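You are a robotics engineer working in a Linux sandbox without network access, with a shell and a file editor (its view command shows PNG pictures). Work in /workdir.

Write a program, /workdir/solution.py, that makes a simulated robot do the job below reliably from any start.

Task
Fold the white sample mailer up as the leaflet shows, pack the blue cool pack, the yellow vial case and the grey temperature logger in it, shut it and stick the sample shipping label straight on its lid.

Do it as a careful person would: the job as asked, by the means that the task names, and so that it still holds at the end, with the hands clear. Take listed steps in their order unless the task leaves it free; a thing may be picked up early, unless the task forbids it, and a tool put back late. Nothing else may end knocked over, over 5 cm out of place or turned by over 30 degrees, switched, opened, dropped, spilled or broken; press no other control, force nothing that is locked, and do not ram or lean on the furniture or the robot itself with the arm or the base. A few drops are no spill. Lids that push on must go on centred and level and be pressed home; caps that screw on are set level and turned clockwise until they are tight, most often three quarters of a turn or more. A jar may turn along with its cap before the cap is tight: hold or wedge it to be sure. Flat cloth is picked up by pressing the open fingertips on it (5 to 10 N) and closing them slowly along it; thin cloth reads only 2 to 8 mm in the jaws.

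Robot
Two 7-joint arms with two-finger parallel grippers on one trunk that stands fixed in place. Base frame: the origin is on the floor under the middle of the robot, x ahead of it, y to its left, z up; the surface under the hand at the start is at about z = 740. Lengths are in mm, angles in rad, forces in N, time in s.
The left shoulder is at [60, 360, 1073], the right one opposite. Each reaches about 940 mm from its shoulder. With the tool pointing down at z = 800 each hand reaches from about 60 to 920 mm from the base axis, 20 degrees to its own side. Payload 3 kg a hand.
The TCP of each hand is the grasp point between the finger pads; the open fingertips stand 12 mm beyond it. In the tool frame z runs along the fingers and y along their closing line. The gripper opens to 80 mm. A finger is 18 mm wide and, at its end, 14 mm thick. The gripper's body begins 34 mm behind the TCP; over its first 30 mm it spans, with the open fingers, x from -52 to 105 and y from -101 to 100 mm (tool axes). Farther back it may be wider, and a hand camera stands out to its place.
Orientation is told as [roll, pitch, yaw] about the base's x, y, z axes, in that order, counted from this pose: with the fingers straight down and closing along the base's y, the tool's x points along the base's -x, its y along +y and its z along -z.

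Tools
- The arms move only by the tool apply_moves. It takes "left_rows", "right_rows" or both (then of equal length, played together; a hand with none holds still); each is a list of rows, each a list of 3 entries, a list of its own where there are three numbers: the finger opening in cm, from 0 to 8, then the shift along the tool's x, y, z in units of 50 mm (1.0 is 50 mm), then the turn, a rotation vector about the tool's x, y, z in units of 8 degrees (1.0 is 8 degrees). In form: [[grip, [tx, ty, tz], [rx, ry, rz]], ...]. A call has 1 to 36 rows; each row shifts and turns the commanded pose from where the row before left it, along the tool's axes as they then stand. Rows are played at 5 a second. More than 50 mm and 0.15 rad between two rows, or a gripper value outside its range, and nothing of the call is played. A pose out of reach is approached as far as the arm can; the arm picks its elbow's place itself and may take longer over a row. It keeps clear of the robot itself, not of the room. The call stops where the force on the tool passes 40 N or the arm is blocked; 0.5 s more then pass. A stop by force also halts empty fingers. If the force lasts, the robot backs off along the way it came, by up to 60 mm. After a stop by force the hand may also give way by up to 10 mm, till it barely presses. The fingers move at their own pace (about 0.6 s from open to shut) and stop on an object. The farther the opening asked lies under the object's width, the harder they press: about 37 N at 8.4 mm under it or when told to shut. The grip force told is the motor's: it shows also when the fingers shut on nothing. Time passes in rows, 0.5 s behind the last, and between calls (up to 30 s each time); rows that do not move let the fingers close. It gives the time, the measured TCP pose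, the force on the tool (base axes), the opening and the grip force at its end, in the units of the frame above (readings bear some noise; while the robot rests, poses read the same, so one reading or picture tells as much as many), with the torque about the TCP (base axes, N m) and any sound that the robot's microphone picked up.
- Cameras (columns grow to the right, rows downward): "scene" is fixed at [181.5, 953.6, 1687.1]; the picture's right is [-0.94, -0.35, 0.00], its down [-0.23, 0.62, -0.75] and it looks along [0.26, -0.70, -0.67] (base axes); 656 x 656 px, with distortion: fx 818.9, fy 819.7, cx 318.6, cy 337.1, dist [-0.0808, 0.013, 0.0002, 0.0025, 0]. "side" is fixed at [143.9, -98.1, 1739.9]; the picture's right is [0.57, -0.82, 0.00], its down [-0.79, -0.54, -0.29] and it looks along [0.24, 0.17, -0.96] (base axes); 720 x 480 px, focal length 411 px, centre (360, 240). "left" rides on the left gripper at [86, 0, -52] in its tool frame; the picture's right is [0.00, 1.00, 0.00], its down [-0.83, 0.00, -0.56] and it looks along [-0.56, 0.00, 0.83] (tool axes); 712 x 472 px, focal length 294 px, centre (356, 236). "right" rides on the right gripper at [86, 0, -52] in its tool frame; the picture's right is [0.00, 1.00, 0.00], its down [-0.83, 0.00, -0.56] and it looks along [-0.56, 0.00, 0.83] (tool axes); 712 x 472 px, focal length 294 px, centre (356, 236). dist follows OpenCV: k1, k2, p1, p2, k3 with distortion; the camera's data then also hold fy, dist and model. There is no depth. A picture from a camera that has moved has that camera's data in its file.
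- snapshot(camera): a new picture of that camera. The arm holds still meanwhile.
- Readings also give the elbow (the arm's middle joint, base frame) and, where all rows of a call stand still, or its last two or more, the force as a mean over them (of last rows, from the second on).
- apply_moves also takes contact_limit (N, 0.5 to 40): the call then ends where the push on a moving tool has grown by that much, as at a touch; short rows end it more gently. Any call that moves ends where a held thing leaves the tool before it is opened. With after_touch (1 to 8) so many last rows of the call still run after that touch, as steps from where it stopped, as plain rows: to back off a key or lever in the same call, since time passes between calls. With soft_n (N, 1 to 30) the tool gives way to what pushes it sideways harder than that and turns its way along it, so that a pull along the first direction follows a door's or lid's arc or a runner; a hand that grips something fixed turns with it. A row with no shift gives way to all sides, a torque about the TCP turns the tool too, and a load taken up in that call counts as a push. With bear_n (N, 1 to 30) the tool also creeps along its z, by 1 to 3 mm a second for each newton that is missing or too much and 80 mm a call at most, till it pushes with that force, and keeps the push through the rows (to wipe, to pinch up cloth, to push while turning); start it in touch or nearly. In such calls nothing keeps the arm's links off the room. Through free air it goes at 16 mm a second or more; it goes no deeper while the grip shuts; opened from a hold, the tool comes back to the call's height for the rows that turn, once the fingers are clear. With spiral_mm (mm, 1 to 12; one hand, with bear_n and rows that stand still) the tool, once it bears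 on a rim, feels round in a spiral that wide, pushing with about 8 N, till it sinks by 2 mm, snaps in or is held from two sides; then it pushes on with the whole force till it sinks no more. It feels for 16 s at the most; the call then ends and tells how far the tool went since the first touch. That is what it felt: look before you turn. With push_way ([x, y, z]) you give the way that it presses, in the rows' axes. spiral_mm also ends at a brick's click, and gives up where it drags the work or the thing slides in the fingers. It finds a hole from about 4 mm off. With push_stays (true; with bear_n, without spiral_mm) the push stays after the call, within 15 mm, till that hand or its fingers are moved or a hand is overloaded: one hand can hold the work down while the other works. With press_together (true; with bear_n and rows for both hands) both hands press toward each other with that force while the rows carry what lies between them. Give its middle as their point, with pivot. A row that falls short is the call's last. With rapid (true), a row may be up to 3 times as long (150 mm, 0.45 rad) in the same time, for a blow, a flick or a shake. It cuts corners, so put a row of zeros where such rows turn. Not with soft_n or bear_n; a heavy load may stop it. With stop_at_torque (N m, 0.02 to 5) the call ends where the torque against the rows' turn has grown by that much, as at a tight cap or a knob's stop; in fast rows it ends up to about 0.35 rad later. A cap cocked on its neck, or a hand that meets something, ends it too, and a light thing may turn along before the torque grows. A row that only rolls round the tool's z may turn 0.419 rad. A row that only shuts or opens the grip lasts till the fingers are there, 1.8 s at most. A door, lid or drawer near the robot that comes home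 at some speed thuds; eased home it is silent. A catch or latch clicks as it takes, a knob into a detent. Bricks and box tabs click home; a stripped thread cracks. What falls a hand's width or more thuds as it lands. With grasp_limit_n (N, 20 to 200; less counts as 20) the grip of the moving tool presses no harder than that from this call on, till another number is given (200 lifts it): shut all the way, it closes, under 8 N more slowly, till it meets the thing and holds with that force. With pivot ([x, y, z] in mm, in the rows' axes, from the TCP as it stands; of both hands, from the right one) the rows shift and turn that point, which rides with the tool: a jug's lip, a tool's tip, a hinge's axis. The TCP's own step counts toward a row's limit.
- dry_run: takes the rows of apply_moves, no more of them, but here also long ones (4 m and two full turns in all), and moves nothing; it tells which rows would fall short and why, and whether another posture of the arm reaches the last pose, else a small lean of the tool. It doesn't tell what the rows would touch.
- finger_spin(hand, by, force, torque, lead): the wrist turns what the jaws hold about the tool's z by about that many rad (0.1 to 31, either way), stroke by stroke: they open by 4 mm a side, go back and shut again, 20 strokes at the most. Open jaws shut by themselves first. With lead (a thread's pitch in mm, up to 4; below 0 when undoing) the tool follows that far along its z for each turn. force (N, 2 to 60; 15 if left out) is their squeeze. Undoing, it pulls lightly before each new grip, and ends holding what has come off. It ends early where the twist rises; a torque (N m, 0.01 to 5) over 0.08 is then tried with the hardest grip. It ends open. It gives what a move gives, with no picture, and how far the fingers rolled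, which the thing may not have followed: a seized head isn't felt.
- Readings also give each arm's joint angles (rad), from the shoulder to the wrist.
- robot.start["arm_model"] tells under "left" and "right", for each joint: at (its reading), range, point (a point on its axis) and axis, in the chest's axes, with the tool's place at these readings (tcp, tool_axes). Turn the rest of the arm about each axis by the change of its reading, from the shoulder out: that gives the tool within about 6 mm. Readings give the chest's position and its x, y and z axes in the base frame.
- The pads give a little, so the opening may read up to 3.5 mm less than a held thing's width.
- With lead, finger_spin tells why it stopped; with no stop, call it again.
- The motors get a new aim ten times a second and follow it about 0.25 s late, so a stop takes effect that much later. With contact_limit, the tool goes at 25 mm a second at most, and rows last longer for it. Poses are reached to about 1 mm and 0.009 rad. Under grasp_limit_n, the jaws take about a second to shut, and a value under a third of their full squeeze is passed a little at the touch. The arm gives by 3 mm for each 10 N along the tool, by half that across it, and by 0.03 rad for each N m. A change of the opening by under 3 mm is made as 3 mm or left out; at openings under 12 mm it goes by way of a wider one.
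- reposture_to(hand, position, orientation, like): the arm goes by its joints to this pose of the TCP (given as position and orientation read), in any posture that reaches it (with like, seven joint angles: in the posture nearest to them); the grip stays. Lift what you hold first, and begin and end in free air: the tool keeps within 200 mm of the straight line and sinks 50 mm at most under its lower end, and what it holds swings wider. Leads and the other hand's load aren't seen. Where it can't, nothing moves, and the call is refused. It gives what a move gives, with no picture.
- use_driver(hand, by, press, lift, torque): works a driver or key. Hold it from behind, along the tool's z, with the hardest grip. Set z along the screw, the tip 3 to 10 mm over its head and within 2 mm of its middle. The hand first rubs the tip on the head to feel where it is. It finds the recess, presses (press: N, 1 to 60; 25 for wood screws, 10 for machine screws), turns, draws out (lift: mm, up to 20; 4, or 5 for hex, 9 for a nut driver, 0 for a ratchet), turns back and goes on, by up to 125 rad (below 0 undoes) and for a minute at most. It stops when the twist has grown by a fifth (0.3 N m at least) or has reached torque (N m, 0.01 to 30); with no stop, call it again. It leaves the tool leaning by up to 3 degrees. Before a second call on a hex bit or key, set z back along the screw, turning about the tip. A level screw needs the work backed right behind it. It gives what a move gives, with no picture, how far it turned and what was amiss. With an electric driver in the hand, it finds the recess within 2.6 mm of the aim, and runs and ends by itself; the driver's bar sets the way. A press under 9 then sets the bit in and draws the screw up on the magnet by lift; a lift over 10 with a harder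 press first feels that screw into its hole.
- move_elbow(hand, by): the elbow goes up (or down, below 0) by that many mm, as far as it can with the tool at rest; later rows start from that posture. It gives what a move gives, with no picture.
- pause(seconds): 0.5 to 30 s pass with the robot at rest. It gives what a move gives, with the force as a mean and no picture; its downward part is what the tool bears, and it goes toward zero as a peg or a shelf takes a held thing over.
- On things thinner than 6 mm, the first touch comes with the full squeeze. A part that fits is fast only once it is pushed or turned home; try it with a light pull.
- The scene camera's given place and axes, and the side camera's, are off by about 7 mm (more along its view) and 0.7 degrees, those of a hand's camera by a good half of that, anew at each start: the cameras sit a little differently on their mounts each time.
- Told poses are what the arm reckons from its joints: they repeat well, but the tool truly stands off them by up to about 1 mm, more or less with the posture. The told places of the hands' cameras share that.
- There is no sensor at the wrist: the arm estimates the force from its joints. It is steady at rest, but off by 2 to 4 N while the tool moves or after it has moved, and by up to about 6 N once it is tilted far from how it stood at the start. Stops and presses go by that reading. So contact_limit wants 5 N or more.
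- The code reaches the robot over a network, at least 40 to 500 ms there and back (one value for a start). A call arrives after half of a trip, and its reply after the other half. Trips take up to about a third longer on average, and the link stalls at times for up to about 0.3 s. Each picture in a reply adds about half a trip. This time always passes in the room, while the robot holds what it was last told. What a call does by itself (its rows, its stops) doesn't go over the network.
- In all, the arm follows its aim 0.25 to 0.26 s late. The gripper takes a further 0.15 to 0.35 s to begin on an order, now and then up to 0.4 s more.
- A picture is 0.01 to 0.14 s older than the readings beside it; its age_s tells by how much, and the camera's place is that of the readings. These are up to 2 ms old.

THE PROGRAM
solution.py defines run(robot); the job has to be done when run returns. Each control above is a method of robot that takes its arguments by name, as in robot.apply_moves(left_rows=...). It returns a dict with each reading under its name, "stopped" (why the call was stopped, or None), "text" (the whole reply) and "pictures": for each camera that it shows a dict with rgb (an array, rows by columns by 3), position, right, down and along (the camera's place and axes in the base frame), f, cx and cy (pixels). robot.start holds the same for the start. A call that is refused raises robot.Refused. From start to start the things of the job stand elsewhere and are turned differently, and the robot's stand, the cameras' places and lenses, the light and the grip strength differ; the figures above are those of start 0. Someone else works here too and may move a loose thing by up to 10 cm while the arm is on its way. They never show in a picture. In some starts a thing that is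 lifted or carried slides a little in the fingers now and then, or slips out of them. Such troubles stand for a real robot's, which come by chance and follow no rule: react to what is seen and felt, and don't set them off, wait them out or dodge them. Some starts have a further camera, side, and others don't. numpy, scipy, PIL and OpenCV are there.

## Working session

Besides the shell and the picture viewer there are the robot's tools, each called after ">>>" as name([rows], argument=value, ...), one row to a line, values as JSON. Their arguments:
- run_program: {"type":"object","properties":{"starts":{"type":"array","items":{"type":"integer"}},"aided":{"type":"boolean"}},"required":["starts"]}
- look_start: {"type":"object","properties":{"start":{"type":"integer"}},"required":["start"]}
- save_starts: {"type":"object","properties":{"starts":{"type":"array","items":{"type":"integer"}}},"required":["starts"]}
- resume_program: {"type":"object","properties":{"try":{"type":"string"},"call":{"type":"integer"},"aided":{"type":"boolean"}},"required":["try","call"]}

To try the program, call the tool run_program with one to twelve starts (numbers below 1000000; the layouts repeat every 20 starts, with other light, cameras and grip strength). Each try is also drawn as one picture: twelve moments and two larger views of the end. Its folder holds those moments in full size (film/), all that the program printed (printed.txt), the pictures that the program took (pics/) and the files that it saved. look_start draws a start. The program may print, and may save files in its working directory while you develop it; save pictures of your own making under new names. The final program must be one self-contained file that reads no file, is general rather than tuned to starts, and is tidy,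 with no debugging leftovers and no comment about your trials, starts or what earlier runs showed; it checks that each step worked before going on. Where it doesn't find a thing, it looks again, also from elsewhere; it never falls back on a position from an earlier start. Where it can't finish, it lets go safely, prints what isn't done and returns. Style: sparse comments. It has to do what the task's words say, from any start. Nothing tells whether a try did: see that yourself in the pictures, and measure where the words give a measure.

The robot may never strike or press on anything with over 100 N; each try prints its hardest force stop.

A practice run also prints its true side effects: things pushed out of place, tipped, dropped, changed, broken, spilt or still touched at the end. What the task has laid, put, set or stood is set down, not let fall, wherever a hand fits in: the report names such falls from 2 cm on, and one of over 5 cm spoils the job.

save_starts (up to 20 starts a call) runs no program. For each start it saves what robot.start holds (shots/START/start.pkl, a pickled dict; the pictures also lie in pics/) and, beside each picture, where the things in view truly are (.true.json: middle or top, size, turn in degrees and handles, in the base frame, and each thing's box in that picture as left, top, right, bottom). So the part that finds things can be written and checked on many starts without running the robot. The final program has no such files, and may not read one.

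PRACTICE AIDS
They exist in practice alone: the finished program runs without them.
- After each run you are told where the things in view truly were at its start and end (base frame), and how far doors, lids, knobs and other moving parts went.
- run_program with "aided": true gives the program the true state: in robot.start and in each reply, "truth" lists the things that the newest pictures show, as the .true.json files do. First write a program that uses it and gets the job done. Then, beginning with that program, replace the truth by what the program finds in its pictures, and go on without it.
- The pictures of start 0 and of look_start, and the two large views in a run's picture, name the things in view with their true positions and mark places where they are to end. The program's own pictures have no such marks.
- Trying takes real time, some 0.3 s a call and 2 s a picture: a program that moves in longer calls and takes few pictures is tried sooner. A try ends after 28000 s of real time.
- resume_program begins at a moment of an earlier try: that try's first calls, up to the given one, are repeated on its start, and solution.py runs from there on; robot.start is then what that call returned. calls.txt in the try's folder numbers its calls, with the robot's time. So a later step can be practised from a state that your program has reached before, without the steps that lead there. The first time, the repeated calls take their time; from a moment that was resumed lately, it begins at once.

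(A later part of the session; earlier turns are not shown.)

```bash
cd /workdir; ls; wc -l src/*.py; cat mk.sh; cat x1.py
```

```text
__pycache__
arm.npy
arm.py
c1.py
data.py
dry.json
e1.py
e2.py
e3.py
e4.py
ed.py
eng.py
env.py
exp.py
f1.py
f2.py
f3.py
fake.py
fitarm.py
g1.py
g2.py
geo.py
ik.py
last.sh
lay.py
leaf.py
lg.sh
lib0.py
lid.sh
mk.sh
mont.py
old
pics
probe.py
probe2.py
probe3.py
r.py
r_full.py
r_lid.py
r_shut.py
rect.py
res.py
runs
shots
solution.py
src
start0
sum.sh
summ.py
t1.py
t10.py
t11.py
t2.py
t3.py
t4.py
t5.py
t6.py
t7.py
t8.py
t9.py
top.py
v
x1.py
  125 src/cell.py
  284 src/core.py
   97 src/dev.py
   37 src/fit.py
  222 src/fold.py
   88 src/job.py
   88 src/label.py
   92 src/lid.py
  164 src/pack.py
  127 src/plan.py
  318 src/sight.py
 1642 total
cd /workdir; cat src/{core,sight,fit,cell,plan,fold,pack,lid,label,job,dev}.py > solution.py; [ -n "$1" ] && echo "$1" >> solution.py; python3 -m py_compile solution.py
def fold_front(cell):
  try:
    cell.go({'right': at((200, -60, 170), tool(90), 0), 'left': at((-170, 30, 170), tool(90), 80)})
    for name,R in (('lean+',tool(90,24,90)),('upright',tool(90,0,90))):
        print('variant',name)
        hold_down(cell, 'left', (-25,-10), R, 80, 14); p=cell.pose('left')
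        for dv in (4,8,4,0,-4,0):
            if cell.attempt({'left': moved(p,0,dv,0)}, 5): break
        cell.sync('left'); cell.ease('left')
  except Trouble as e: print(e)
  raise SystemExit
```

```bash
cd /workdir; cat src/core.py src/fold.py
```

```text
import re
from functools import partial
from itertools import count, islice
from typing import Callable, NamedTuple

import cv2
import numpy as np
from scipy.ndimage import maximum_filter
from scipy.spatial.distance import cdist
from scipy.spatial.transform import Rotation

HANDS = ('left', 'right')
X, Y, Z = np.eye(3)
DOWN = np.diag([-1.0, 1.0, -1.0])
TABLE = 740.0
TIP = 12.3
RELAXED = 0.2, 0.0, 0.0, 2.3, 0.4, 0.8, 0.3
SIDE = {'right': 1, 'left': -1}
OTHER = {'right': 'left', 'left': 'right'}
HINGE_V, HINGE_U, EAR_U, CARD = 56.5, 93.3, 90.5, 1.5


class Trouble(Exception):
    """A step went wrong in a way that another try may mend."""


class GiveUp(Exception):
    """The job can't be finished."""


def vec(*a):
    return np.array(a, float)


def unit(v):
    return np.asarray(v, float) / np.linalg.norm(v)


def rot(axis, deg):
    return Rotation.from_rotvec(unit(axis) * np.radians(deg)).as_matrix()


def sin(deg):
    return np.sin(np.radians(deg))


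def cos(deg):
    return np.cos(np.radians(deg))


def wrap(deg, period=360):
    return (deg + period / 2) % period - period / 2


def span(a, b, step):
    return np.linspace(a, b, int(np.ceil(abs(b - a) / step)) + 1)


def tool(heading, lean=0, toward=0):
    """Fingers down, the camera toward `heading`, the wrist leaning by `lean` toward `toward`."""
    return rot([-sin(toward), cos(toward), 0], lean) @ rot(Z, heading - 180) @ DOWN


def sided(hand, heading, lean=0, toward=0):
    """A tool orientation told for the right hand, mirrored for the left."""
    return tool(heading, lean, toward) if hand == 'right' else tool(180 - heading, lean, 180 - toward)


def split(R, hand):
    """A tool orientation as lean vector and heading, the heading kept inside the wrist's range."""
    up = -R[:, 2]
    axis = np.cross(Z, up)
    lean = axis * np.arctan2(np.linalg.norm(axis), up[2]) / max(np.linalg.norm(axis), 1e-9)
    x = Rotation.from_rotvec(-lean).apply(R[:, 0])
    middle = 105 if hand == 'left' else 255
    return np.append(lean, middle + wrap(np.degrees(np.arctan2(x[1], x[0])) - middle))


def join(s):
    return Rotation.from_rotvec(s[:3]).as_matrix() @ tool(s[3])


def at(point, R, grip, x=0, y=0):
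    """The pose that puts the spot (x, y) of the fingertips' end face on `point`."""
    return vec(*point) - R @ vec(x, y, TIP), R, grip


def foot(point, R, grip):
    """The pose with the fingertips' middle over `point` and their lowest corner at its height."""
    drop = 9 * abs(R[2, 0]) + (grip / 2 + 14) * abs(R[2, 1])
    return at(vec(*point) + drop * Z, R, grip)


def against(point, normal, R, grip=0, finger=None, overlap=0):
    """The pose in which the fingertips, or the one farthest along `finger`, touch a panel's face at `point`."""
    n = R.T @ normal
    half, y = (grip / 2 + 14, 0) if finger is None else (7, np.sign(R[:, 1] @ finger) * (grip / 2 + 7))
    return at(point + normal * (CARD + 9 * abs(n[0]) + half * abs(n[1]) + overlap * max(0, n[2])), R, grip, y=y)


def turned(pose, pivot, axis, deg, shift=(0, 0, 0)):
    Q = rot(axis, deg)
    return pivot + Q @ (pose[0] - pivot) + shift, Q @ pose[1], pose[2]


def moved(pose, *by):
    return pose[0] + by, pose[1], pose[2]


def raised(pose, by):
    return moved(pose, 0, 0, by)


def gripping(pose, grip):
    return pose[0], pose[1], grip


def apart(a, b):
    return np.linalg.norm(a[0] - b[0]) + 70 * np.linalg.norm(a[1] - b[1])


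class Arms:
    """Moves the hands through poses (position, orientation, opening) given in a work frame on the table."""

    def __init__(self, robot):
        self.robot, self.read = robot, robot.start
        self.clicks, self.holder, self.pushes, self.trails = 0, None, {}, {h: [] for h in HANDS}
        self.frame(0, 0, 0)
        self.aim = {h: self.measured(h) for h in HANDS}
        self.grip = {h: self.opening(h) for h in HANDS}

    def measured(self, hand):
        R = Rotation.from_euler('xyz', self.read[hand + '_orientation']).as_matrix() @ DOWN
        return vec(*self.read[hand + '_position']), R

    def opening(self, hand):
        return self.read[hand + '_opening']

    def sync(self, hand):
        self.aim[hand] = self.measured(hand)

    def miss(self, hand):
        return apart(self.aim[hand], self.measured(hand))

    def frame(self, x, y, yaw):
        self.origin, self.axes, self.yaw = vec(x, y, TABLE), rot(Z, yaw), yaw

    def local(self, p):
        return (np.asarray(p) - self.origin) @ self.axes

    def pose(self, hand):
        p, R = self.aim[hand]
        return self.local(p), self.axes.T @ R, self.grip[hand]

    def steps(self, paths, speed, turn):
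        last = {h: self.aim[h] for h in paths}
        out = {h: [] for h in paths}
        for k in range(max(map(len, paths.values()))):
            legs, n = {}, 1
            for h, path in paths.items():
                p, R, grip = path[min(k, len(path) - 1)]
                p, R = self.origin + self.axes @ p, self.axes @ R
                a, b = split(last[h][1], h), split(R, h)
                if abs(wrap(b[3] - a[3])) < 15:
                    b[3] = a[3] + wrap(b[3] - a[3])
                angle = np.degrees(np.linalg.norm(b[:3] - a[:3])) + abs(b[3] - a[3])
                n = max(n, int(np.ceil(5 * max(np.linalg.norm(p - last[h][0]) / speed, angle / turn) - 0.02)))
                legs[h] = last[h][0], p, a, b, grip
                last[h] = p, R
            for h, (p0, p, a, b, grip) in legs.items():
                out[h] += [(p0 + (p - p0) * t, join(a + (b - a) * t), grip) for t in np.arange(1, n + 1) / n]
        return out

    @staticmethod
    def rows(aim, steps):
        """The rows that lead from `aim` through the steps, and the aim that they leave."""
        (p, R), rows = aim, []
        for q, Q, grip in steps:
            shift, twist = R.T @ (q - p) / 50, Rotation.from_matrix(R.T @ Q).as_rotvec() / np.radians(8)
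            shift, twist = shift / max(1, np.linalg.norm(shift) / 0.999), twist / max(1, np.linalg.norm(twist) / 1.07)
            rows.append([float(np.clip(grip / 10, 0, 8)), list(shift), list(twist)])
            p, R = p + R @ shift * 50, R @ Rotation.from_rotvec(twist * np.radians(8)).as_matrix()
        return rows, (p, R)

    def reaches(self, hand, path):
        (p, R), rows = self.aim[hand], []
        for q, Q, _ in self.steps({hand: path}, 600, 100)[hand]:
            rows.append([8.0, list(R.T @ (q - p) / 50), list(Rotation.from_matrix(R.T @ Q).as_rotvec() / np.radians(8))])
            p, R = q, Q
        return 'short by' not in self.robot.dry_run(**{hand + '_rows': rows})['text']

    def go(self, *paths, **options):
        why = self.attempt(*paths, **options)
        if why:
            raise Trouble(why)

    def attempt(self, paths, speed=200, turn=40, wait=0, loaded=False, **options):
        """Plays each hand's poses in step and returns why that stopped early, if it did."""
        paths = {h: [p] if isinstance(p, tuple) else p for h, p in paths.items()}
        steps = {h: s + s[-1:] * wait for h, s in self.steps(paths, speed, turn).items()}
        self.pushes = {h: n for h, n in self.pushes.items() if h not in paths}
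        while any(steps.values()):
            rows = {}
            for h in paths:
                rows[h + '_rows'], self.aim[h] = self.rows(self.aim[h], steps[h][:36])
                self.grip[h] = rows[h + '_rows'][-1][0] * 10
            self.read = self.robot.apply_moves(**rows, **options)
            self.clicks += str(self.read.get('heard') or '').count('click')
            why, short = self.read['stopped'], 'out of reach' in self.read['text']
            row = re.search(r'row (\d+)', why or '')
            played = int(row[1]) if row else 36
            if short and not why and max(map(self.miss, paths)) > 12:
                why = 'out of reach'
            for h in paths:
                self.remember(h, steps[h][:played], speed >= 100)
                steps[h] = steps[h][played:]
                if why or short or 'bear_n' in options:
                    self.sync(h)
            for h in HANDS:
                if self.read['stopped'] and h not in paths:
                    self.restore(h, why)
            if why and (loaded or 'left the tool' not in why):
                return why

    def restore(self, hand, why):
        """A stop makes the idle hand slack too; it takes up its place or its push again."""
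        pose = self.pose(hand)
        self.sync(hand)
        if hand in self.pushes:
            self.bear(hand, self.pushes[hand])
        elif f'{hand} hand' not in why and np.linalg.norm(pose[0] - self.pose(hand)[0]) > 2:
            self.attempt({hand: pose}, 15)

    def remember(self, hand, steps, free):
        """Keeps the way by which a hand came down from free air, without its loops."""
        trail = self.trails[hand]
        for p, R, grip in steps:
            near = [k for k, (q, Q, _) in enumerate(trail) if apart((p, R), (q, Q)) < 8]
            if free and p[2] > TABLE + 135:
                trail[:] = [(p, R, grip)]
            elif near:
                q, Q, before = trail[near[0]]
                trail[near[0]:] = [(q, Q, max(grip, before))]
            else:
                trail.append((p, R, grip))

    def back_out(self, hand):
        for p, R, grip in self.trails[hand][::-1]:
            pose = self.local(p), self.axes.T @ R, max(grip, self.grip[hand])
            if self.attempt({hand: pose}, 60, wait=3 * (grip > self.grip[hand] + 8)):
                return False
        return True

    def twisted(self, hand):
        return np.abs(vec(*self.read[hand + '_joint angles']) - RELAXED)[0:5:2].max() > 1.15

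    def untwist(self, hand, pose):
        """Takes the arm to a pose in free air by its joints, in a relaxed posture."""
        angles = Rotation.from_matrix(self.axes @ pose[1] @ DOWN).as_euler('xyz')
        try:
            self.read = self.robot.reposture_to(hand=hand, position=list(self.origin + self.axes @ pose[0]), orientation=list(angles),
                                                like=list(RELAXED))
        except self.robot.Refused as why:
            raise Trouble(str(why))
        self.sync(hand)

    def bear(self, hand, newtons):
        """Pushes down where the hand stands, and goes on pushing till it is moved."""
        pose = self.pose(hand)
        self.go({hand: pose}, wait=8, bear_n=newtons, push_way=list(-pose[1][2]), push_stays=True)
        self.pushes[hand] = newtons

    def press(self, hand, newtons):
        """Sinks a hand that nearly touches till it pushes down with about that force."""
        for _ in range(5):
            lack = newtons - self.read[hand + '_force'][2]
            if abs(lack) < 2.5:
                break
            self.go({hand: raised(self.pose(hand), -np.clip(lack / 2.8, -4, 5))}, 10, wait=2)

    def ease(self, hand, rise=24):
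        self.go({hand: raised(self.pose(hand), rise)}, 25)
        self.sync(hand)
        self.holder = None


FRONT_RAISED, EAR_REST, TRUNK = 35, 68, 144


def hold_down(cell, hand, place, R, grip, newtons):
    cell.go({hand: [foot((*place, z), R, grip) for z in (70, 9)]}, 120)
    cell.go({hand: foot((*place, 1), R, grip)}, 10)
    cell.holder = hand
    cell.press(hand, newtons)


def wall_top(hand, out, z, grip, skew=0):
    """Fingers lying from the side over the top of that side's wall or ears."""
    return at((SIDE[hand] * (EAR_U + out), 0, z), sided(hand, 180 + skew, 80, skew), grip, x=-9)


class Pinch:
    """One hand's hold on the front wall."""

    def __init__(self, cell, hand, u=58, lean=27):
        self.cell, self.hand, self.rest = cell, hand, cell.box['front']
        cell.holder = hand
        self.grasp = vec(SIDE[hand] * u, -HINGE_V, 48), sided(hand, 0, lean, 0), 0
        around = self.pose(self.rest, 40)
        cell.go({hand: moved(around, 0, -10, 90)})
        cell.glance(hand)
        cell.go({hand: [raised(around, 35), around]}, 100)
        cell.go({hand: self.pose(self.rest)}, wait=3, grasp_limit_n=25)
        if cell.opening(hand) < 1.2:
            raise Trouble('the fingers missed the front wall')

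    def pose(self, wall, grip=0):
        return gripping(turned(self.grasp, vec(0, -HINGE_V, CARD), X, 90 - wall), grip)

    def steady(self):
        self.cell.go({self.hand: [self.grasp, raised(self.grasp, -4)]}, 10, 15)

    def release(self):
        around = self.pose(self.rest, 30)
        self.cell.go({self.hand: self.pose(self.rest)}, 20, 15)
        self.cell.go({self.hand: around}, wait=3)
        self.cell.go({self.hand: [raised(around, 32), moved(around, 0, -10, 100)]})
        self.cell.holder = None


def aside(hand, heading=0):
    return at((SIDE[hand] * 280, -20, 210), sided(hand, heading), 80)


def fold_front(cell):
    """Scoops up the front wall, which hangs over the bench's edge, with the fingers as flat as the trunk allows."""
    def under(v, z):
        return at((44, v, z), tool(90, 15, -90), 0, x=9)

    def pushing(a):
        rim = vec(44, -HINGE_V - 57 * cos(a) - CARD * sin(a), CARD + 57 * sin(a) - CARD * cos(a))
        lean = min(np.interp(a, (75, 139), (42, 46)), np.degrees(np.arcsin(min(1, (cell.origin[0] + rim[1] - TRUNK) / 222))))
        slope, depth = max(a, 90 - lean), np.interp(a, (90, 139), (22, 14))
        return at(rim + depth * vec(0, cos(slope), -sin(slope)), tool(90, lean, -90), 0, x=9)

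    cell.go({'right': at((200, -60, 170), tool(90), 0), 'left': at((-170, 30, 170), tool(90), 80)})
    cell.glance('left')
    cell.go({'right': [moved(under(-125, 50), 106, 0, 0), under(-121, 30)]}, 100)
    if cell.box['front'] < FRONT_RAISED:
        cell.go({'right': [under(-121, 10), under(-116, -14), under(-112, -27), raised(pushing(0), -8)]}, 100)
        hold_down(cell, 'left', (-25, -24), tool(90, 24, 90), 80, 19)
        cell.go({'right': [pushing(a) for a in (*span(0, 66, 11), 45, 25)]}, 25)
        cell.ease('left')
    else:
        cell.go({'right': moved(pushing(25), 0, -12, 0)}, 100)
    hold_down(cell, 'left', (-25, 10), tool(90, 22, 90), 80, 20)
    cell.go({'right': [pushing(a) for a in span(25, 139, 12)]}, 25)
    cell.robot.pause(seconds=9)
    cell.go({'right': [pushing(a) for a in (115, 95, 65)] + [moved(pushing(65), 110, -10, 60)]}, 60)
    cell.ease('left')


def lift_back(cell):
    """Breaks the back crease by lifting the base while the back wall is held flat."""
    R, place = tool(90, 23, 108), (-100, 97)
    cell.go({'left': [at((-170, 60, 170), tool(90), 0), foot((*place, 70), R, 0)], 'right': at((190, -40, 170), tool(0), 40)})
    pinch = Pinch(cell, 'right', 66)
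    hold_down(cell, 'left', place, R, 0, 16)

    def lifted(*angles):
        return [moved(pinch.pose(pinch.rest + 0.7 * a), 0, 113 * (1 - cos(a)), 113 * sin(a)) for a in angles]

    cell.go({'right': lifted(10, 20, 30, 40, 50, 60, 70, 78, 86)}, 50)
    cell.robot.pause(seconds=9)
    cell.go({'right': lifted(72, 60, 46)}, 50)
    held = cell.pose('left')
    cell.go({'left': [raised(held, 27), moved(held, -60, 10, 87), moved(held, -190, -20, 157)]}, 100)
    cell.holder = 'right'
    cell.go({'right': lifted(34, 22, 10, 0)}, 50)
    pinch.release()


def fold_back(cell):
    lean, u, start = 72, 101, cell.box['back'] - 5

    def pushing(a, out=0):
        r = np.interp(a, (35, 90), (132, 118))
        point = vec(-u - out, HINGE_V + r * cos(a), CARD + r * sin(a))
        return against(point, vec(0, sin(a), -cos(a)), tool(0, lean, 180), overlap=(131 - u) / sin(lean))

    cell.go({'left': at((-260, 60, 220), tool(-90), 0), 'right': foot((168, 0, 130), tool(0, 24, 0), 76)})
    cell.glance('right')
    hold_down(cell, 'right', (168, 0), tool(0, 24, 0), 76, 17)
    cell.go({'left': [raised(pushing(start, 50), 110), pushing(start, 35), pushing(start)]}, 150)
    cell.go({'left': [pushing(a) for a in span(start, 142, 14)[1:]]}, 50)
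    cell.robot.pause(seconds=9)
    cell.go({'left': [pushing(a) for a in (120, 100, 80)] + [pushing(80, 50)]}, 80)
    cell.go({'left': at((-250, 20, 200), tool(-90), 40)})
    cell.ease('right')


def carry(cell, goal):
    """Draws the mailer over the bench by its front wall."""
    cell.go({'left': aside('left')})
    pinch = Pinch(cell, 'right')
    cell.go({'right': raised(pinch.pose(pinch.rest), 2)}, 10)
    cell.frame(*goal)
    cell.box.update(zip(PLACE, goal))
    cell.go({'right': raised(pinch.pose(pinch.rest), 2)}, 60, 15)
    pinch.release()


def fold_ears(cell, hand):
    s = SIDE[hand]

    def back(a, out=0):
        turn = np.clip(a, 0, 90)
        R = sided(hand, -turn, np.interp(a, (35, 90), (25, 12)), -turn + np.interp(a, (60, 105), (0, 40)))
        point = vec(s * EAR_U, HINGE_V + 4, np.interp(a, (40, 90), (16, 28))) + (np.interp(a, (40, 90), (44, 38)) + out) * vec(s * cos(a), -sin(a), 0)
        return against(point, vec(s * sin(a), cos(a), 0), R, 80, finger=-vec(s * sin(turn), cos(turn), 0))

    def front(a):
        point = vec(s * (EAR_U + 37 * cos(a)), 37 * sin(a) - HINGE_V, 28)
        return against(point, vec(s * sin(a), -cos(a), 0), sided(hand, 0, 15, 0), 80, finger=Y)

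    cell.go({hand: aside(hand)})
    pinch = Pinch(cell, OTHER[hand])
    pinch.steady()
    if cell.box[hand + ' back ear'] < EAR_REST:
        cell.go({hand: [raised(back(-15, 40), 110), back(-15, 35), back(-15)]}, 120)
        cell.go({hand: [back(a) for a in range(0, 151, 15)]}, 40)
        cell.robot.pause(seconds=9)
        cell.go({hand: [back(a) for a in (130, 110, 90)] + [raised(back(80), 10), raised(back(80, 30), 60)]}, 60)
    if cell.box[hand + ' front ear'] < EAR_REST:
        cell.go({hand: [raised(front(-15), 70), front(-15)]}, 120)
        cell.go({hand: [front(a) for a in (*range(0, 136, 15), 145)]}, 40)
        cell.robot.pause(seconds=9)
        cell.go({hand: [front(a) for a in (125, 105, 85, 65)] + [raised(front(65), 110)]}, 80)
    cell.go({hand: aside(hand)})
    pinch.release()


def crease_side(cell, hand):
    """Breaks a side's crease by tipping the mailer over it, so that a finger gets under that wall."""
    s, holder = SIDE[hand], OTHER[hand]
    cell.go({hand: at((s * 380, -20, 260), tool(-90), 80)})
    pinch = Pinch(cell, holder)

    def tipped(*angles):
        return [turned(pinch.grasp, vec(s * HINGE_U, 0, CARD), s * Y, a, (-s * 0.8 * a, 0, min(a, 2))) for a in angles]

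    cell.go({holder: tipped(0, 10, 20, 30, 40, 50, 60)}, 60, 25)
    cell.robot.pause(seconds=4)
    cell.go({holder: tipped(45, 30, 15, 0)}, 60, 25)
    pinch.release()


def hold_ears(cell, hand):
    """Presses one side's ears level, which stands the front and back walls upright."""
    cell.go({hand: [wall_top(hand, 90, 150, 80), wall_top(hand, 15, 80, 80, -6)]})
    cell.sync(hand)
    cell.go({hand: [wall_top(hand, -9, z, 80, -6) for z in (70, 56)]}, 20)
    cell.go({hand: [wall_top(hand, -9, z, gap, -6) for z, gap in zip(span(55, 50, 0.6), span(76, 44, 3.6))]}, 6)
    cell.bear(hand, 14)


def roll_side(cell, hand):
    """Raises a side wall, rolls it over the ears and squeezes it till its tabs click into the base."""
    s, holder, R = SIDE[hand], OTHER[hand], tool(-90)

    def raising(a, out=0):
        lean = min(np.degrees(np.arcsin(1.21 * sin(min(a, 45)) - 0.22)), np.interp(a, (55, 90), (25, 0)))
        u, z = HINGE_U + 121 * cos(a) + 8.5 * cos(lean) - 12 * sin(lean) + out, 121 * sin(a) - 8.5 * sin(lean) - 12 * cos(lean)
        return at((s * u, -8, z), sided(hand, -90, lean, 0), 80, y=-47 * np.sign(R[0, 1]) * s)

    def rolling(a):
        root = vec(s * (HINGE_U - 6.9 * sin(a / 2)), -8, 59.5 + 6.9 * cos(a / 2))
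        return against(root + 40 * vec(-s * sin(a), 0, cos(a)), vec(s * cos(a), 0, sin(a)), R, 80, finger=-s * X)

    def astride(gap, z, grip=None):
        return vec(s * (96.5 - gap / 2), -8, z), R, gap if grip is None else grip

    cell.go({hand: aside(hand, -90)})
    pinch = Pinch(cell, holder) if holder in cell.locked else None
    pinch.steady() if pinch else hold_ears(cell, holder)
    first = min(cell.box[hand + ' wall'], 50) - 2
    cell.go({hand: moved(raising(first, 12), s * 20, 0, 90)})
    cell.sync(hand)
    cell.go({hand: raising(first, 12)})
    cell.go({hand: [raising(a) for a in span(first, 90, 12)]}, 50)
    cell.go({hand: [rolling(a) for a in (*range(0, 136, 15), 145)]}, 40)
    (u, _, z), before = cell.pose(hand)[0], cell.clicks
    cell.go({hand: [(vec(u + s * (gap / 2 - 40), -8, z), R, gap) for gap in span(80, 136.5 - s * u, 5)]}, 12)
    for k in range(3):
        for squeeze in ((36, 30), (24, 32), (10, 34, 0), (10, 27, 0), (10, 21, 0), (10, 21, 18), (10, 16, 18))[2 * (k > 0):]:
            cell.attempt({hand: astride(*squeeze)}, 8, wait=4, grasp_limit_n=200)
        if cell.clicks > before:
            cell.locked.add(hand)
            break
    cell.go({hand: astride(10, 34, 30)}, 15, wait=3)
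    cell.go({hand: [astride(10, 99, 30), aside(hand, -90)]})
    if pinch:
        pinch.release()
    else:
        cell.ease(holder)
        cell.go({holder: wall_top(holder, 90, 150, 44)})
```

```bash
cd /workdir; cat src/cell.py src/plan.py src/job.py src/dev.py
```

```text
SURE = 0.62
VANTAGES = [(x, y, heading) for heading in (0, -70) for x, y in ((600, 270), (460, 420), (440, 150), (640, 120))]


class Cell(Arms):
    """The arms, and what their cameras have shown of the bench."""

    def __init__(self, robot):
        super().__init__(robot)
        self.mount = {h: np.zeros(6) for h in HANDS}
        self.box = {'x': 520, 'y': 0, 'yaw': -90, **dict.fromkeys(MAILER.crease, 0)}
        self.places, self.locked, self.packed = {}, set(), set()
        self.edge = self.leaflet = self.feeder = self.start = self.home = None
        self.labelled, self.pressed, self.seen = False, None, None

    def snap(self, hand):
        return View(self.robot.snapshot(camera=hand)['pictures'][hand], hand, self.opening(hand), self.mount)

    def travel(self, poses, height):
        """Up to a height, and on from there to each hand's pose."""
        up = {h: raised(self.pose(h), max(0, height - self.pose(h)[0][2])) for h in poses}
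        if self.attempt({h: [up[h], poses[h]] for h in poses}):
            for h in poses:
                self.attempt({h: raised(self.pose(h), max(0, 320 - self.pose(h)[0][2]))})
                self.untwist(h, raised(poses[h], max(0, 320 - poses[h][0][2])))
            self.go(poses)

    def overview(self, x=520, y=390, heading=0):
        self.frame(x, 0, -90)
        self.travel({h: at((SIDE[h] * y, 0, 300), sided(h, heading, 8, 180), 80) for h in HANDS}, 300)
        return [self.snap(h) for h in HANDS]

    def seek(self, what, finder, views, enough):
        """Runs a finder on the pictures, and on new ones from other vantages till it is sure enough."""
        for vantage in [None] + VANTAGES:
            worth, state = finder(self.overview(*vantage) if vantage else views)
            if worth > enough:
                return state
        raise GiveUp(f'the {what} is nowhere to be seen')

    def survey(self):
        """Finds the blank, calibrates the hand cameras on it, and finds all else."""
        views = self.overview()
        self.box = self.seek('mailer', lambda views: locate(MAILER, self.box, views, (230, 260), np.arange(0, 360, 6), 14), views, 0.4)
        middle = placed(70 * Y, spot(self.box))
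        for hand in HANDS:
            self.frame(*middle[:2], -90)
            for a in (45, -45, -135):
                self.go({hand: at((SIDE[hand] * 70 * cos(a), 70 * sin(a), 220), sided(hand, a), 80)})
                views.append(self.snap(hand))
            self.go({hand: at((SIDE[hand] * 330, -60, 300), sided(hand, 0), 80)})
        self.box = refine(MAILER, self.box, views, PLACE, (12, 9, 5, 3, 2, 2), self.mount)
        if min(merit(MAILER, self.box, [view]) for view in views[2:]) < 0.55:
            self.mount = {h: np.zeros(6) for h in HANDS}
            raise Trouble('the pictures of the blank disagree')
        self.edge = self.seek('bench edge', lambda views: locate(BENCH, dict(x=380, y=0, yaw=-90), views, (190, 0), (-3, 0, 3), 4), views[:2], 0.4)['x']
        behind = dict(x=self.edge + 450, y=0, yaw=-90)
        self.leaflet = self.seek('leaflet', lambda views: locate(LEAFLET, behind, views, (120, 300), range(-8, 9, 4), 10), views, 0.33)
        self.feeder = self.seek('label', lambda views: discover(FEEDER, views, self.edge), views, 0.55)
        self.find_items(views)

    def find_items(self, views=None):
        views = views or self.overview()
        for name in ITEMS:
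            if name not in {*self.places, *self.packed}:
                self.places[name] = self.seek(name, lambda views: discover(ITEMS[name], views, self.edge), views, 0.72)

    def both_sides(self):
        x, y, yaw = spot(self.box)
        self.frame(max(x, 425), y, yaw if abs(wrap(yaw + 90)) < 12 else -90)
        poses = {h: at((SIDE[h] * 135, -20, 200), sided(h, -20, 20, -20), 80) for h in HANDS}
        self.travel(poses, 200)
        for hand in filter(self.twisted, HANDS):
            free = at((SIDE[hand] * 330, -30, 320), sided(hand, -20), 80)
            self.travel({hand: free}, 200)
            self.untwist(hand, free)
            self.travel({hand: poses[hand]}, 200)
        return [self.snap(h) for h in HANDS]

    def look(self, expected=None):
        """Measures the mailer's place and creases and sees what lies in it; the work frame is then the mailer's."""
        expected, views = expected or {}, self.both_sides()
        worth, box = fit_mailer(self.box, views, expected, 14, 4)
        if worth < SURE:
            box = fit_mailer(self.box, views + self.overview(), expected, 154, 40)[1]
            self.box.update({k: box[k] for k in PLACE})
            views = self.both_sides()
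            worth, box = fit_mailer(self.box, views, expected, 14, 4)
        if worth < SURE:
            worth, box = fit_mailer(box, views, {name: box[name] for name in MAILER.crease}, 14, 4)
        if worth < 0.45:
            raise GiveUp('the mailer is not to be made out')
        self.box = box
        self.frame(*spot(box))
        self.seen = self.read
        if box['lid'] > 80:
            self.labelled = printed_on(spot(box), LABEL_U, LID_TOP, views)
        elif len(self.locked) == 2:
            self.packed |= {name for name in ITEMS if name not in self.places and lies_in(box, ITEMS[name], views)}

    @property
    def looking(self):
        return self.seen is self.read

    def glance(self, hand):
        """Makes sure on the way down that the mailer still lies where it did."""
        self.sync(hand)
        view = self.snap(hand)
        good, seen = agreement(MAILER, self.box, view, MAILER.edges(self.box, view))
        if (good * seen).sum() < 0.45 * seen.sum():
            raise Trouble('the mailer is not where it was')

    def retreat(self):
        """Draws both hands back by the way they came, the one that holds the card last, or else straight up."""
        for hand in sorted(HANDS, key=lambda h: h in self.pushes or h == self.holder):
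            if not self.back_out(hand):
                p, R, _ = self.pose(hand)
                grip = min(self.opening(hand) + 16, 80)
                self.attempt({hand: (p, R, grip)}, wait=3)
                self.attempt({hand: (p - 60 * R[:, 2], R, grip)}, 40)
            self.attempt({hand: raised(self.pose(hand), max(0, 200 - self.pose(hand)[0][2]))}, 100)
        self.holder = None


class Block(NamedTuple):
    middle: np.ndarray
    axes: np.ndarray
    half: np.ndarray


def block(place, *ranges, lean=0):
    low, high = vec(*ranges).T
    return Block(placed(rot(X, lean) @ (low + high) / 2, place), rot(Z, place[2]) @ rot(X, lean), (high - low) / 2)


def cloud(*boxes):
    return np.vstack([np.stack(np.meshgrid(*[span(a, b, 13) for a, b in ranges]), -1).reshape(-1, 3) for ranges in boxes])


def room(points, blocks):
    """The least distance from the points to the blocks, below zero if they overlap."""
    gaps = [np.abs((points - b.middle) @ b.axes) - b.half for b in blocks]
    return min((np.linalg.norm(np.maximum(d, 0), axis=1) + np.minimum(d.max(1), 0)).min() for d in gaps)


PALM = cloud(((-30, 30), (-101, 101), (-112, -34)), ((-52, -30), (-16, 16), (-79, -45)),
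             ((30, 106), (-12, 12), (-80, -50)), ((-60, 60), (-60, 60), (-250, -112)))
BLANK = [((-217, 217), (-58, 58), (0, 3)), ((-143, 143), (-114, 217), (0, 3)), ((-78, 78), (217, 276), (0, 3))]
STANDING = ((-135, 135), (-60, 100), (0, 225))


def hand_room(pose, place, blocks):
    p, R, grip = pose
    fingers = cloud(*[((-9, 9), (s * grip / 2, s * (grip / 2 + 15)), (-34, TIP)) for s in (-1, 1)])
    return room(placed(p + np.vstack([PALM, fingers]) @ R.T, place), blocks)


def fixtures(cell):
    feeder = spot(cell.feeder)
    return [block(feeder, (-60, 60), (-17, 102), (0, 76)), block(feeder, (-36, 36), (-41, 0), (70, 80)),
            block(spot(cell.leaflet), (-215, 215), (-3, 40), (0, 300), lean=-26.6)]


def loose(cell, but=None):
    return [block(spot(place), *ITEMS[name].ranges) for name, place in cell.places.items() if name != but]


def choose_places(cell):
    """Where the blank is to hang over the edge and where the box is to stand, with room for the hands beside the feeder."""
    feeder = placed(cloud(FEEDER.ranges, ((-35, 35), (-40, 0), (75, 75))), spot(cell.feeder))

    def beside(x, y, *sweeps):
        return next(p for p in ((x, b, -90) for b in count(y, 5)) if room(feeder, [block(p, *s, (0, 90)) for s in sweeps]) > 12)

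    def unease(place):
        x, y, _ = place
        return max(0, 560 - np.hypot(x - 60, y - 360)) + max(0, np.hypot(x - 60, y + 360) - 660) + 0.1 * abs(x - near)

    near = cell.edge + 93
    cell.start = beside(near, 40 if near < 370 else 0, ((0, 303), (-60, 45)), ((0, 235), (-120, 280)))
    depths = np.arange(near, max(near, min(cell.leaflet['x'] - 230, 560)) + 1, 10)
    cell.home = min((beside(x, -20, ((0, 372), (-42, 26)), ((0, 302), (-120, 230))) for x in depths), key=unease)


def route(cell):
    """The stages that slide the blank to its start: the notch that the right hand takes, and the places passed."""
    (x, y, yaw), stages, blocks = spot(cell.box), [], fixtures(cell)
    while True:
        turn, options = wrap(cell.start[2] - yaw), []
        for su, sv in ((1, 1), (1, -1), (-1, 1), (-1, -1)):
            skew = wrap(yaw + np.degrees(np.arctan2(-58.5 * sv, -143 * su)) - 90)
            part = np.clip(skew + turn, -70, 70) - skew
            if abs(skew) > 74:
                continue
            a, b = (max(cell.start[0], cell.edge + 22 + 154 * abs(sin(s))) for s in (skew, skew + part))
            places = [(x + (a - x) * t, y + (cell.start[1] - y) * t, yaw) for t in (0, 0.5)]
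            places += [(a + (b - a) * t, cell.start[1], yaw + part * t) for t in span(0, 1, 8 / max(abs(part), 8))]
            cost, headings = 5 * abs(turn - part) + 0.2 * abs(skew), {}
            for hand, s in SIDE.items():
                def trouble(heading):
                    gap = min(hand_room(notch((s * su, s * sv), heading, 6, 0), place, blocks) for place in places[::2])
                    return 10 * max(0, 20 - gap) + max(30, abs(wrap(yaw + part / 2 + heading - 180 - 30 * s)))
                headings[hand] = min((0, 90, 180, 270), key=trouble)
                cost += trouble(headings[hand])
            options.append((cost, (su, sv), headings, places))
        stages.append(min(options, key=lambda option: option[0])[1:])
        x, y, yaw = stages[-1][-1][-1]
        if abs(wrap(cell.start[2] - yaw)) < 1 or len(stages) > 3:
            return stages


def notch(corner, heading, out, z):
    """Shut fingers in the notch between an ear and a side wall, their lowest corner against the card."""
    su, sv = corner
    R = tool(heading, 12, np.degrees(np.arctan2(-sv, -su)))
    x, y, _ = np.sign(R.T @ vec(-su, -sv, 0))
    return at((su * (143 + out), sv * (58.5 + out), z), R, 0, 9 * x, 14 * y)


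def slide_blank(cell):
    """Cages the flat blank between two opposite notches and slides it through one stage."""
    corner, headings, places = route(cell)[0]

    def cage(out, z):
        return {h: notch(s * vec(*corner), headings[h], out, z) for h, s in SIDE.items()}

    def shifted(pose, x, y, yaw):
        return turned(pose, 0 * Z, Z, yaw - cell.yaw, cell.local((x, y, TABLE)))

    cell.go({h: [cage(25, 200)[h], cage(6, 110)[h]] for h in HANDS})
    for hand in HANDS:
        cell.glance(hand)
    cell.go(cage(6, 6), 120)
    cell.go(cage(6, -2.5), 6)
    cell.go(cage(0, -1.5), 10)
    cell.box.update(zip(PLACE, places[-1]))
    if not cell.attempt({h: [shifted(pose, *place) for place in places[1:]] for h, pose in cage(0, -1.5).items()}, 40, 12):
        cell.frame(*places[-1])
        cell.attempt(cage(5, 0), 20)
    cell.trails = {h: [] for h in HANDS}
    cell.go({h: raised(cell.pose(h), 150) for h in HANDS})


def work_area(cell):
    """What the blank and the fingers will sweep at the height of the items."""
    passed = [place for *_, places in route(cell) for place in places]
    return [block(cell.start, (-232, 232), (-120, 300), (0, 25)), block(cell.start, (0, 295), (-20, 20), (0, 25)),
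            block(cell.home, (-240, 240), (-90, 120), (0, 25)),
            *[block(place, *ranges) for place in passed for ranges in BLANK + [((-185, 185), (-100, 100), (0, 25))]]]


class Step(NamedTuple):
    name: str
    act: Callable
    done: Callable
    needs: tuple = ()
    creases: dict = None
    tries: int = 4


def near(cell, place, mm, degrees):
    x, y, yaw = spot(cell.box)
    return np.hypot(x - place[0], y - place[1]) < mm and abs(wrap(yaw - place[2])) < degrees


def past(**angles):
    return lambda cell: all(cell.box[name.replace('_', ' ')] > angle for name, angle in angles.items())


def survey(cell):
    cell.survey()
    choose_places(cell)


def job():
    """The steps in the leaflet's order. What a step needs is made sure of before each try, its creases are measured after."""
    def at_place(which):
        return Step('moving the mailer', lambda cell: carry(cell, getattr(cell, which)), lambda cell: near(cell, getattr(cell, which), 15, 6), (), {'front': 77})

    found = Step('finding the items', Cell.find_items, lambda cell: len({*cell.places, *cell.packed}) == len(ITEMS))
    cleared = Step('clearing the bench', clear_bench, lambda cell: len(cell.places) == len(ITEMS) and not in_the_way(cell), (found,), None, 9)
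    seen = Step('looking at the blank', Cell.look, lambda cell: cell.looking)
    laid = Step('placing the blank', slide_blank, lambda cell: cell.box['front'] > FRONT_RAISED or near(cell, cell.start, 4, 2), (cleared, seen), {}, 6)
    at_start, at_home = at_place('start'), at_place('home')
    yield Step('surveying the bench', survey, lambda cell: cell.home is not None)
    yield cleared
    yield Step('folding the front wall', fold_front, past(front=65), (seen, laid), {'front': 78})
    yield Step('creasing the back wall', lift_back, past(back=22), (at_start,), {'front': 77, 'back': 39})
    yield Step('folding the back wall', fold_back, past(back=58), (at_start,), {'back': 76, 'lid': 0})
    for hand in HANDS:
        ears = f'{hand} back ear', f'{hand} front ear'
        yield Step(f'folding the {hand} ears', partial(fold_ears, hand=hand), past(**dict.fromkeys(ears, EAR_REST)), (at_home,),
                   {'front': 77, 'back': 73, **dict.fromkeys(ears, 86)})
    for hand in HANDS[::-1]:
        wall = f'{hand} wall'
        yield Step(f'creasing the {wall}', partial(crease_side, hand=hand), past(**{wall: 19}), (at_home,), {wall: 26})
        yield Step(f'locking the {wall}', partial(roll_side, hand=hand), lambda cell, hand=hand: hand in cell.locked, (at_home,),
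                   dict.fromkeys(('front', 'back', wall, f'{hand} top', f'{hand} inner'), 90))
    for name in ITEMS:
        yield Step(f'packing the {name}', partial(pack, name=name), lambda cell, name=name: name in cell.packed, (at_home, found), {})
    yield Step('folding the right wing', fold_right_wing, past(right_wing=85), (at_home,), {'lid': 0, 'right wing': 97})
    yield Step('folding the left wing and the tuck flap', fold_left_wing_and_tuck, past(left_wing=85, tuck=40), (at_home,),
               {'lid': 0, 'left wing': 97, 'tuck': 52})
    yield Step('shutting the lid', shut_lid, past(lid=86, tuck=74), (at_home,), {'lid': 91, 'tuck': 88})
    yield Step('laying the label on the lid', lay_label, lambda cell: cell.labelled, (), {'lid': 91})
    yield Step('pressing the label down', press_label, lambda cell: cell.labelled and cell.pressed and near(cell, cell.pressed, 8, 5), (), {'lid': 91})


def achieve(cell, step):
    for _ in range(step.tries):
        if step.done(cell):
            return
        for need in step.needs:
            achieve(cell, need)
        if step.done(cell):
            return
        try:
            step.act(cell)
        except Trouble as why:
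            print(f'{step.name}: {why}')
            cell.retreat()
        if step.creases is not None:
            cell.look(step.creases)
    if not step.done(cell):
        raise GiveUp(f'{step.name} failed {step.tries} times')


def run(robot):
    cell, steps = Cell(robot), list(job())
    try:
        while steps:
            achieve(cell, steps[0])
            steps.pop(0)
        print('The mailer is folded, packed, shut and labelled.')
    except (GiveUp, Trouble, robot.Refused) as why:
        cell.retreat()
        print(f'Stopped, since {why}. Not done:', ', '.join(step.name for step in steps))


# ---- development only ----
import sys as _sys, time as _time, pickle as _pickle, traceback as _tb
np.set_printoptions(precision=1, suppress=True, linewidth=200)
_log = open('log.txt', 'w'); _sf = open('states.pkl', 'wb'); RESUME = None; STOP = None; _print = print
def print(*a):
    _log.write(' '.join(str(x) for x in a) + '\n'); _log.flush()
TN = {'front': 'front wall', 'back': 'back wall', 'lid': 'lid', 'tuck': 'tuck flap'}
for _h in HANDS:
    TN.update({f'{_h} {a}': f'{_h} {b}' for a, b in (('front ear', 'front ear'), ('back ear', 'back ear'), ('wall', 'outer wall'), ('top', 'wall top'), ('inner', 'inner wall'), ('wing', 'lid wing'))})
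IN = {'cool pack': 'blue cool pack', 'vial case': 'yellow vial case', 'logger': 'grey temperature logger', 'label': 'sample shipping label'}
KEEP = 'aim grip pushes origin axes yaw mount box places locked packed edge leaflet feeder start home labelled pressed clicks trails holder'.split()
def _stack():
    f = _sys._getframe(); o = []
    while f: o.append((f.f_code.co_name, f.f_lineno)); f = f.f_back
    return [x for x in o if x[0] not in ('_stack', '_fine', '_look', 'call', 'go', 'attempt', 'show', 'snap', '<listcomp>', 'travel', 'bring', '<dictcomp>', '<genexpr>')]
class Spy:
    def __init__(s, robot):
        s.r = robot; s.start = robot.start; s.Refused = robot.Refused; s.T = {}; s.n = 0; s.upd(s.start); s.last = s.start; s.step = 'survey'
    def upd(s, st):
        s.fresh = set()
        for t in st.get('truth', []):
            n = t['name'].replace('white sample mailer ', ''); s.T[n] = t; s.fresh.add(n)
    def __getattr__(s, name):
        def call(**kw):
            c = s.cell; st = getattr(s.r, name)(**kw); s.n += 1
            if name == 'dry_run':
                if 'short by' in st['text']: print('  dry', s.n, ' '.join(st['text'].split())[:150])
                return st
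            s.upd(st)
            if 'clock' in st: s.last = st
            if name == 'snapshot':
                _pickle.dump(dict(pic={k: {**v, 'rgb': cv2.imencode('.png', v['rgb'])[1]} for k, v in st['pictures'].items()}, truth=s.T, fresh=s.fresh, stack=[x[0] for x in _stack()], step=s.step, mount=c.mount, box=c.box, locked=c.locked, frame=(*c.origin[:2], c.yaw), read={k: v for k, v in s.last.items() if k.startswith(HANDS)}), open(f'shot{s.n:04d}.pkl', 'wb'))
                return st
            txt = [l for l in st['text'].split('\n') if l and not l.startswith(('clock', 'left_', 'right_', 'chest', 'left joints allow', 'right joints allow', 'stops so far'))]
            if txt: print('  !', s.n, ' / '.join(t.replace('(the readings are from after the stop); the commanded pose is now the measured one', '').replace('out of reach, approached as far as the arm can', 'OOR')[:200] for t in txt))
            show(c, [h for h in HANDS if h + '_rows' in kw])
            return st
        return call
def show(c, hands):
    s = c.robot; o = f"[{s.n} t={s.last['clock']:.0f} %s:%d]" % _stack()[0]
    for h in HANDS:
        p, F = c.local(s.last[h + '_position']), c.axes.T @ s.last[h + '_force']
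        if h in hands or np.linalg.norm(F) > 6:
            q = vec(*s.last[h + '_joint angles']); mg = np.minimum(q - (-2.86, -1.73, -2.86, .1, -2.86, -.58, -3.65), (2.86, 1.73, 2.86, 3.04, 2.86, 3.12, 2.08) - q)
            if mg.min() < 0.12: o += f" J{h[0]}{mg.argmin() + 1}:{mg.min():.2f}"
            o += f" {h[0]}{p} e{p - c.pose(h)[0]} F{F.round().astype(int)} g{s.last[h + '_opening']:.0f}"
    m = s.T.get('white sample mailer')
    if m: o += f" | box {c.local(m['centre'])} y{wrap(m['yaw'] - c.yaw):.1f} t{m['tilt']} "
    ab = lambda n: ''.join(w[0] for w in n.split()); t = s.T.get(IN['label'])
    if t and 'label' in s.step: o += f"LAB{c.local(t['centre'])} y{wrap(t['yaw'] - c.yaw):.0f} t{t['tilt']} z{vec(*t.get('foot_top_z', (0, 0))) - 740} "
    print(o + ' '.join(f"{ab(n)}={t['now']:.0f}" for n, t in sorted(s.T.items()) if 'now' in t and n in s.fresh and abs(t['now']) > 0.9))
def things(c, tag):
    T = c.robot.T
    if T: print('  #', tag, *[f"{n}: {c.local(T[t]['centre'])} y{wrap(T[t]['yaw'] - c.yaw):.0f} t{T[t]['tilt']}" for n, t in IN.items() if t in T])
FINE = ()
def _fine(c, paths, *a, **k):
    if _stack()[0][0] in FINE and len(paths) == 1 and isinstance(next(iter(paths.values())), list):
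        (h, ps), = paths.items()
        for p in ps:
            why = Arms.attempt(c, {h: p}, *a, **k)
            if why: return why
    else: return Arms.attempt(c, paths, *a, **k)
def keep(cell):
    spy = cell.robot; _pickle.dump(dict(k=spy.k, n=spy.n, T=spy.T, cell={a: getattr(cell, a) for a in KEEP}), _sf); _sf.flush()
def _fit(old, views, expected, reach, turn, fit=fit_mailer):
    w, b = fit(old, views, expected, reach, turn)
    if w < SURE or reach > 14: print(f'  fit reach {reach} worth {w:.2f}', vec(*spot(b)))
    _fit.w = w; return w, b
fit_mailer = _fit
def _look(c, expected=None, look=Cell.look):
    look(c, expected); T = c.robot.T; m = T.get('white sample mailer'); ab = lambda n: ''.join(w[0] for w in n.split())
    o = f"  = {_fit.w:.2f} {vec(*spot(c.box))} " + ' '.join(f'{ab(n)}={c.box[n]:.0f}' for n in expected or ())
    if m: o += f" err {c.local(m['centre'])[:2]} {wrap(m['yaw'] - c.yaw):.1f} " + ' '.join(f"{ab(n)}:{c.box[n]:.0f}/{T[t]['now']:.0f}" for n, t in TN.items() if t in c.robot.fresh and 'now' in T[t] and abs(c.box[n] - T[t]['now']) > 8)
    print(o, *c.packed); keep(c)
Cell.look = _look
def _ink(v, g, ink=View.ink):
    r = ink(v, g); print(f'  ink {r:.2f}'); return r
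View.ink = _ink
def run(robot):
    if FINE: Cell.attempt = _fine
    spy = Spy(robot); cell = spy.cell = Cell(spy); steps = list(job())
    try:
        if RESUME:
            state = _pickle.loads(RESUME); cell.__dict__.update(state['cell']); spy.n = state['n']; spy.T = {**state['T'], **spy.T}; steps = steps[state['k'] + 1:]; cell.seen = cell.read
            if 'reframe' in state: cell.frame(*spot(cell.box))
        for step in steps:
            k = [s.name for s in job()].index(step.name) - 1; spy.step = step.name
            if k == STOP: break
            spy.k = k; keep(cell)
            print(f'STEP {k} {step.name} call {spy.n}'); achieve(cell, step)
            if k < 0: print('SURVEY', cell.edge, vec(*spot(cell.box)), 'start', vec(*cell.start), 'home', vec(*cell.home), 'mount', *cell.mount.values())
            if 'pack' in step.name or 'label' in step.name or k == 0: things(cell, 'after')
        print('DONE'); _print('DONE')
    except (Trouble, GiveUp) as e: print('GIVEUP', spy.step, e); _print('GIVEUP', spy.step, e); cell.retreat()
    except Exception: print(_tb.format_exc()); _print(_tb.format_exc()[-600:])
```

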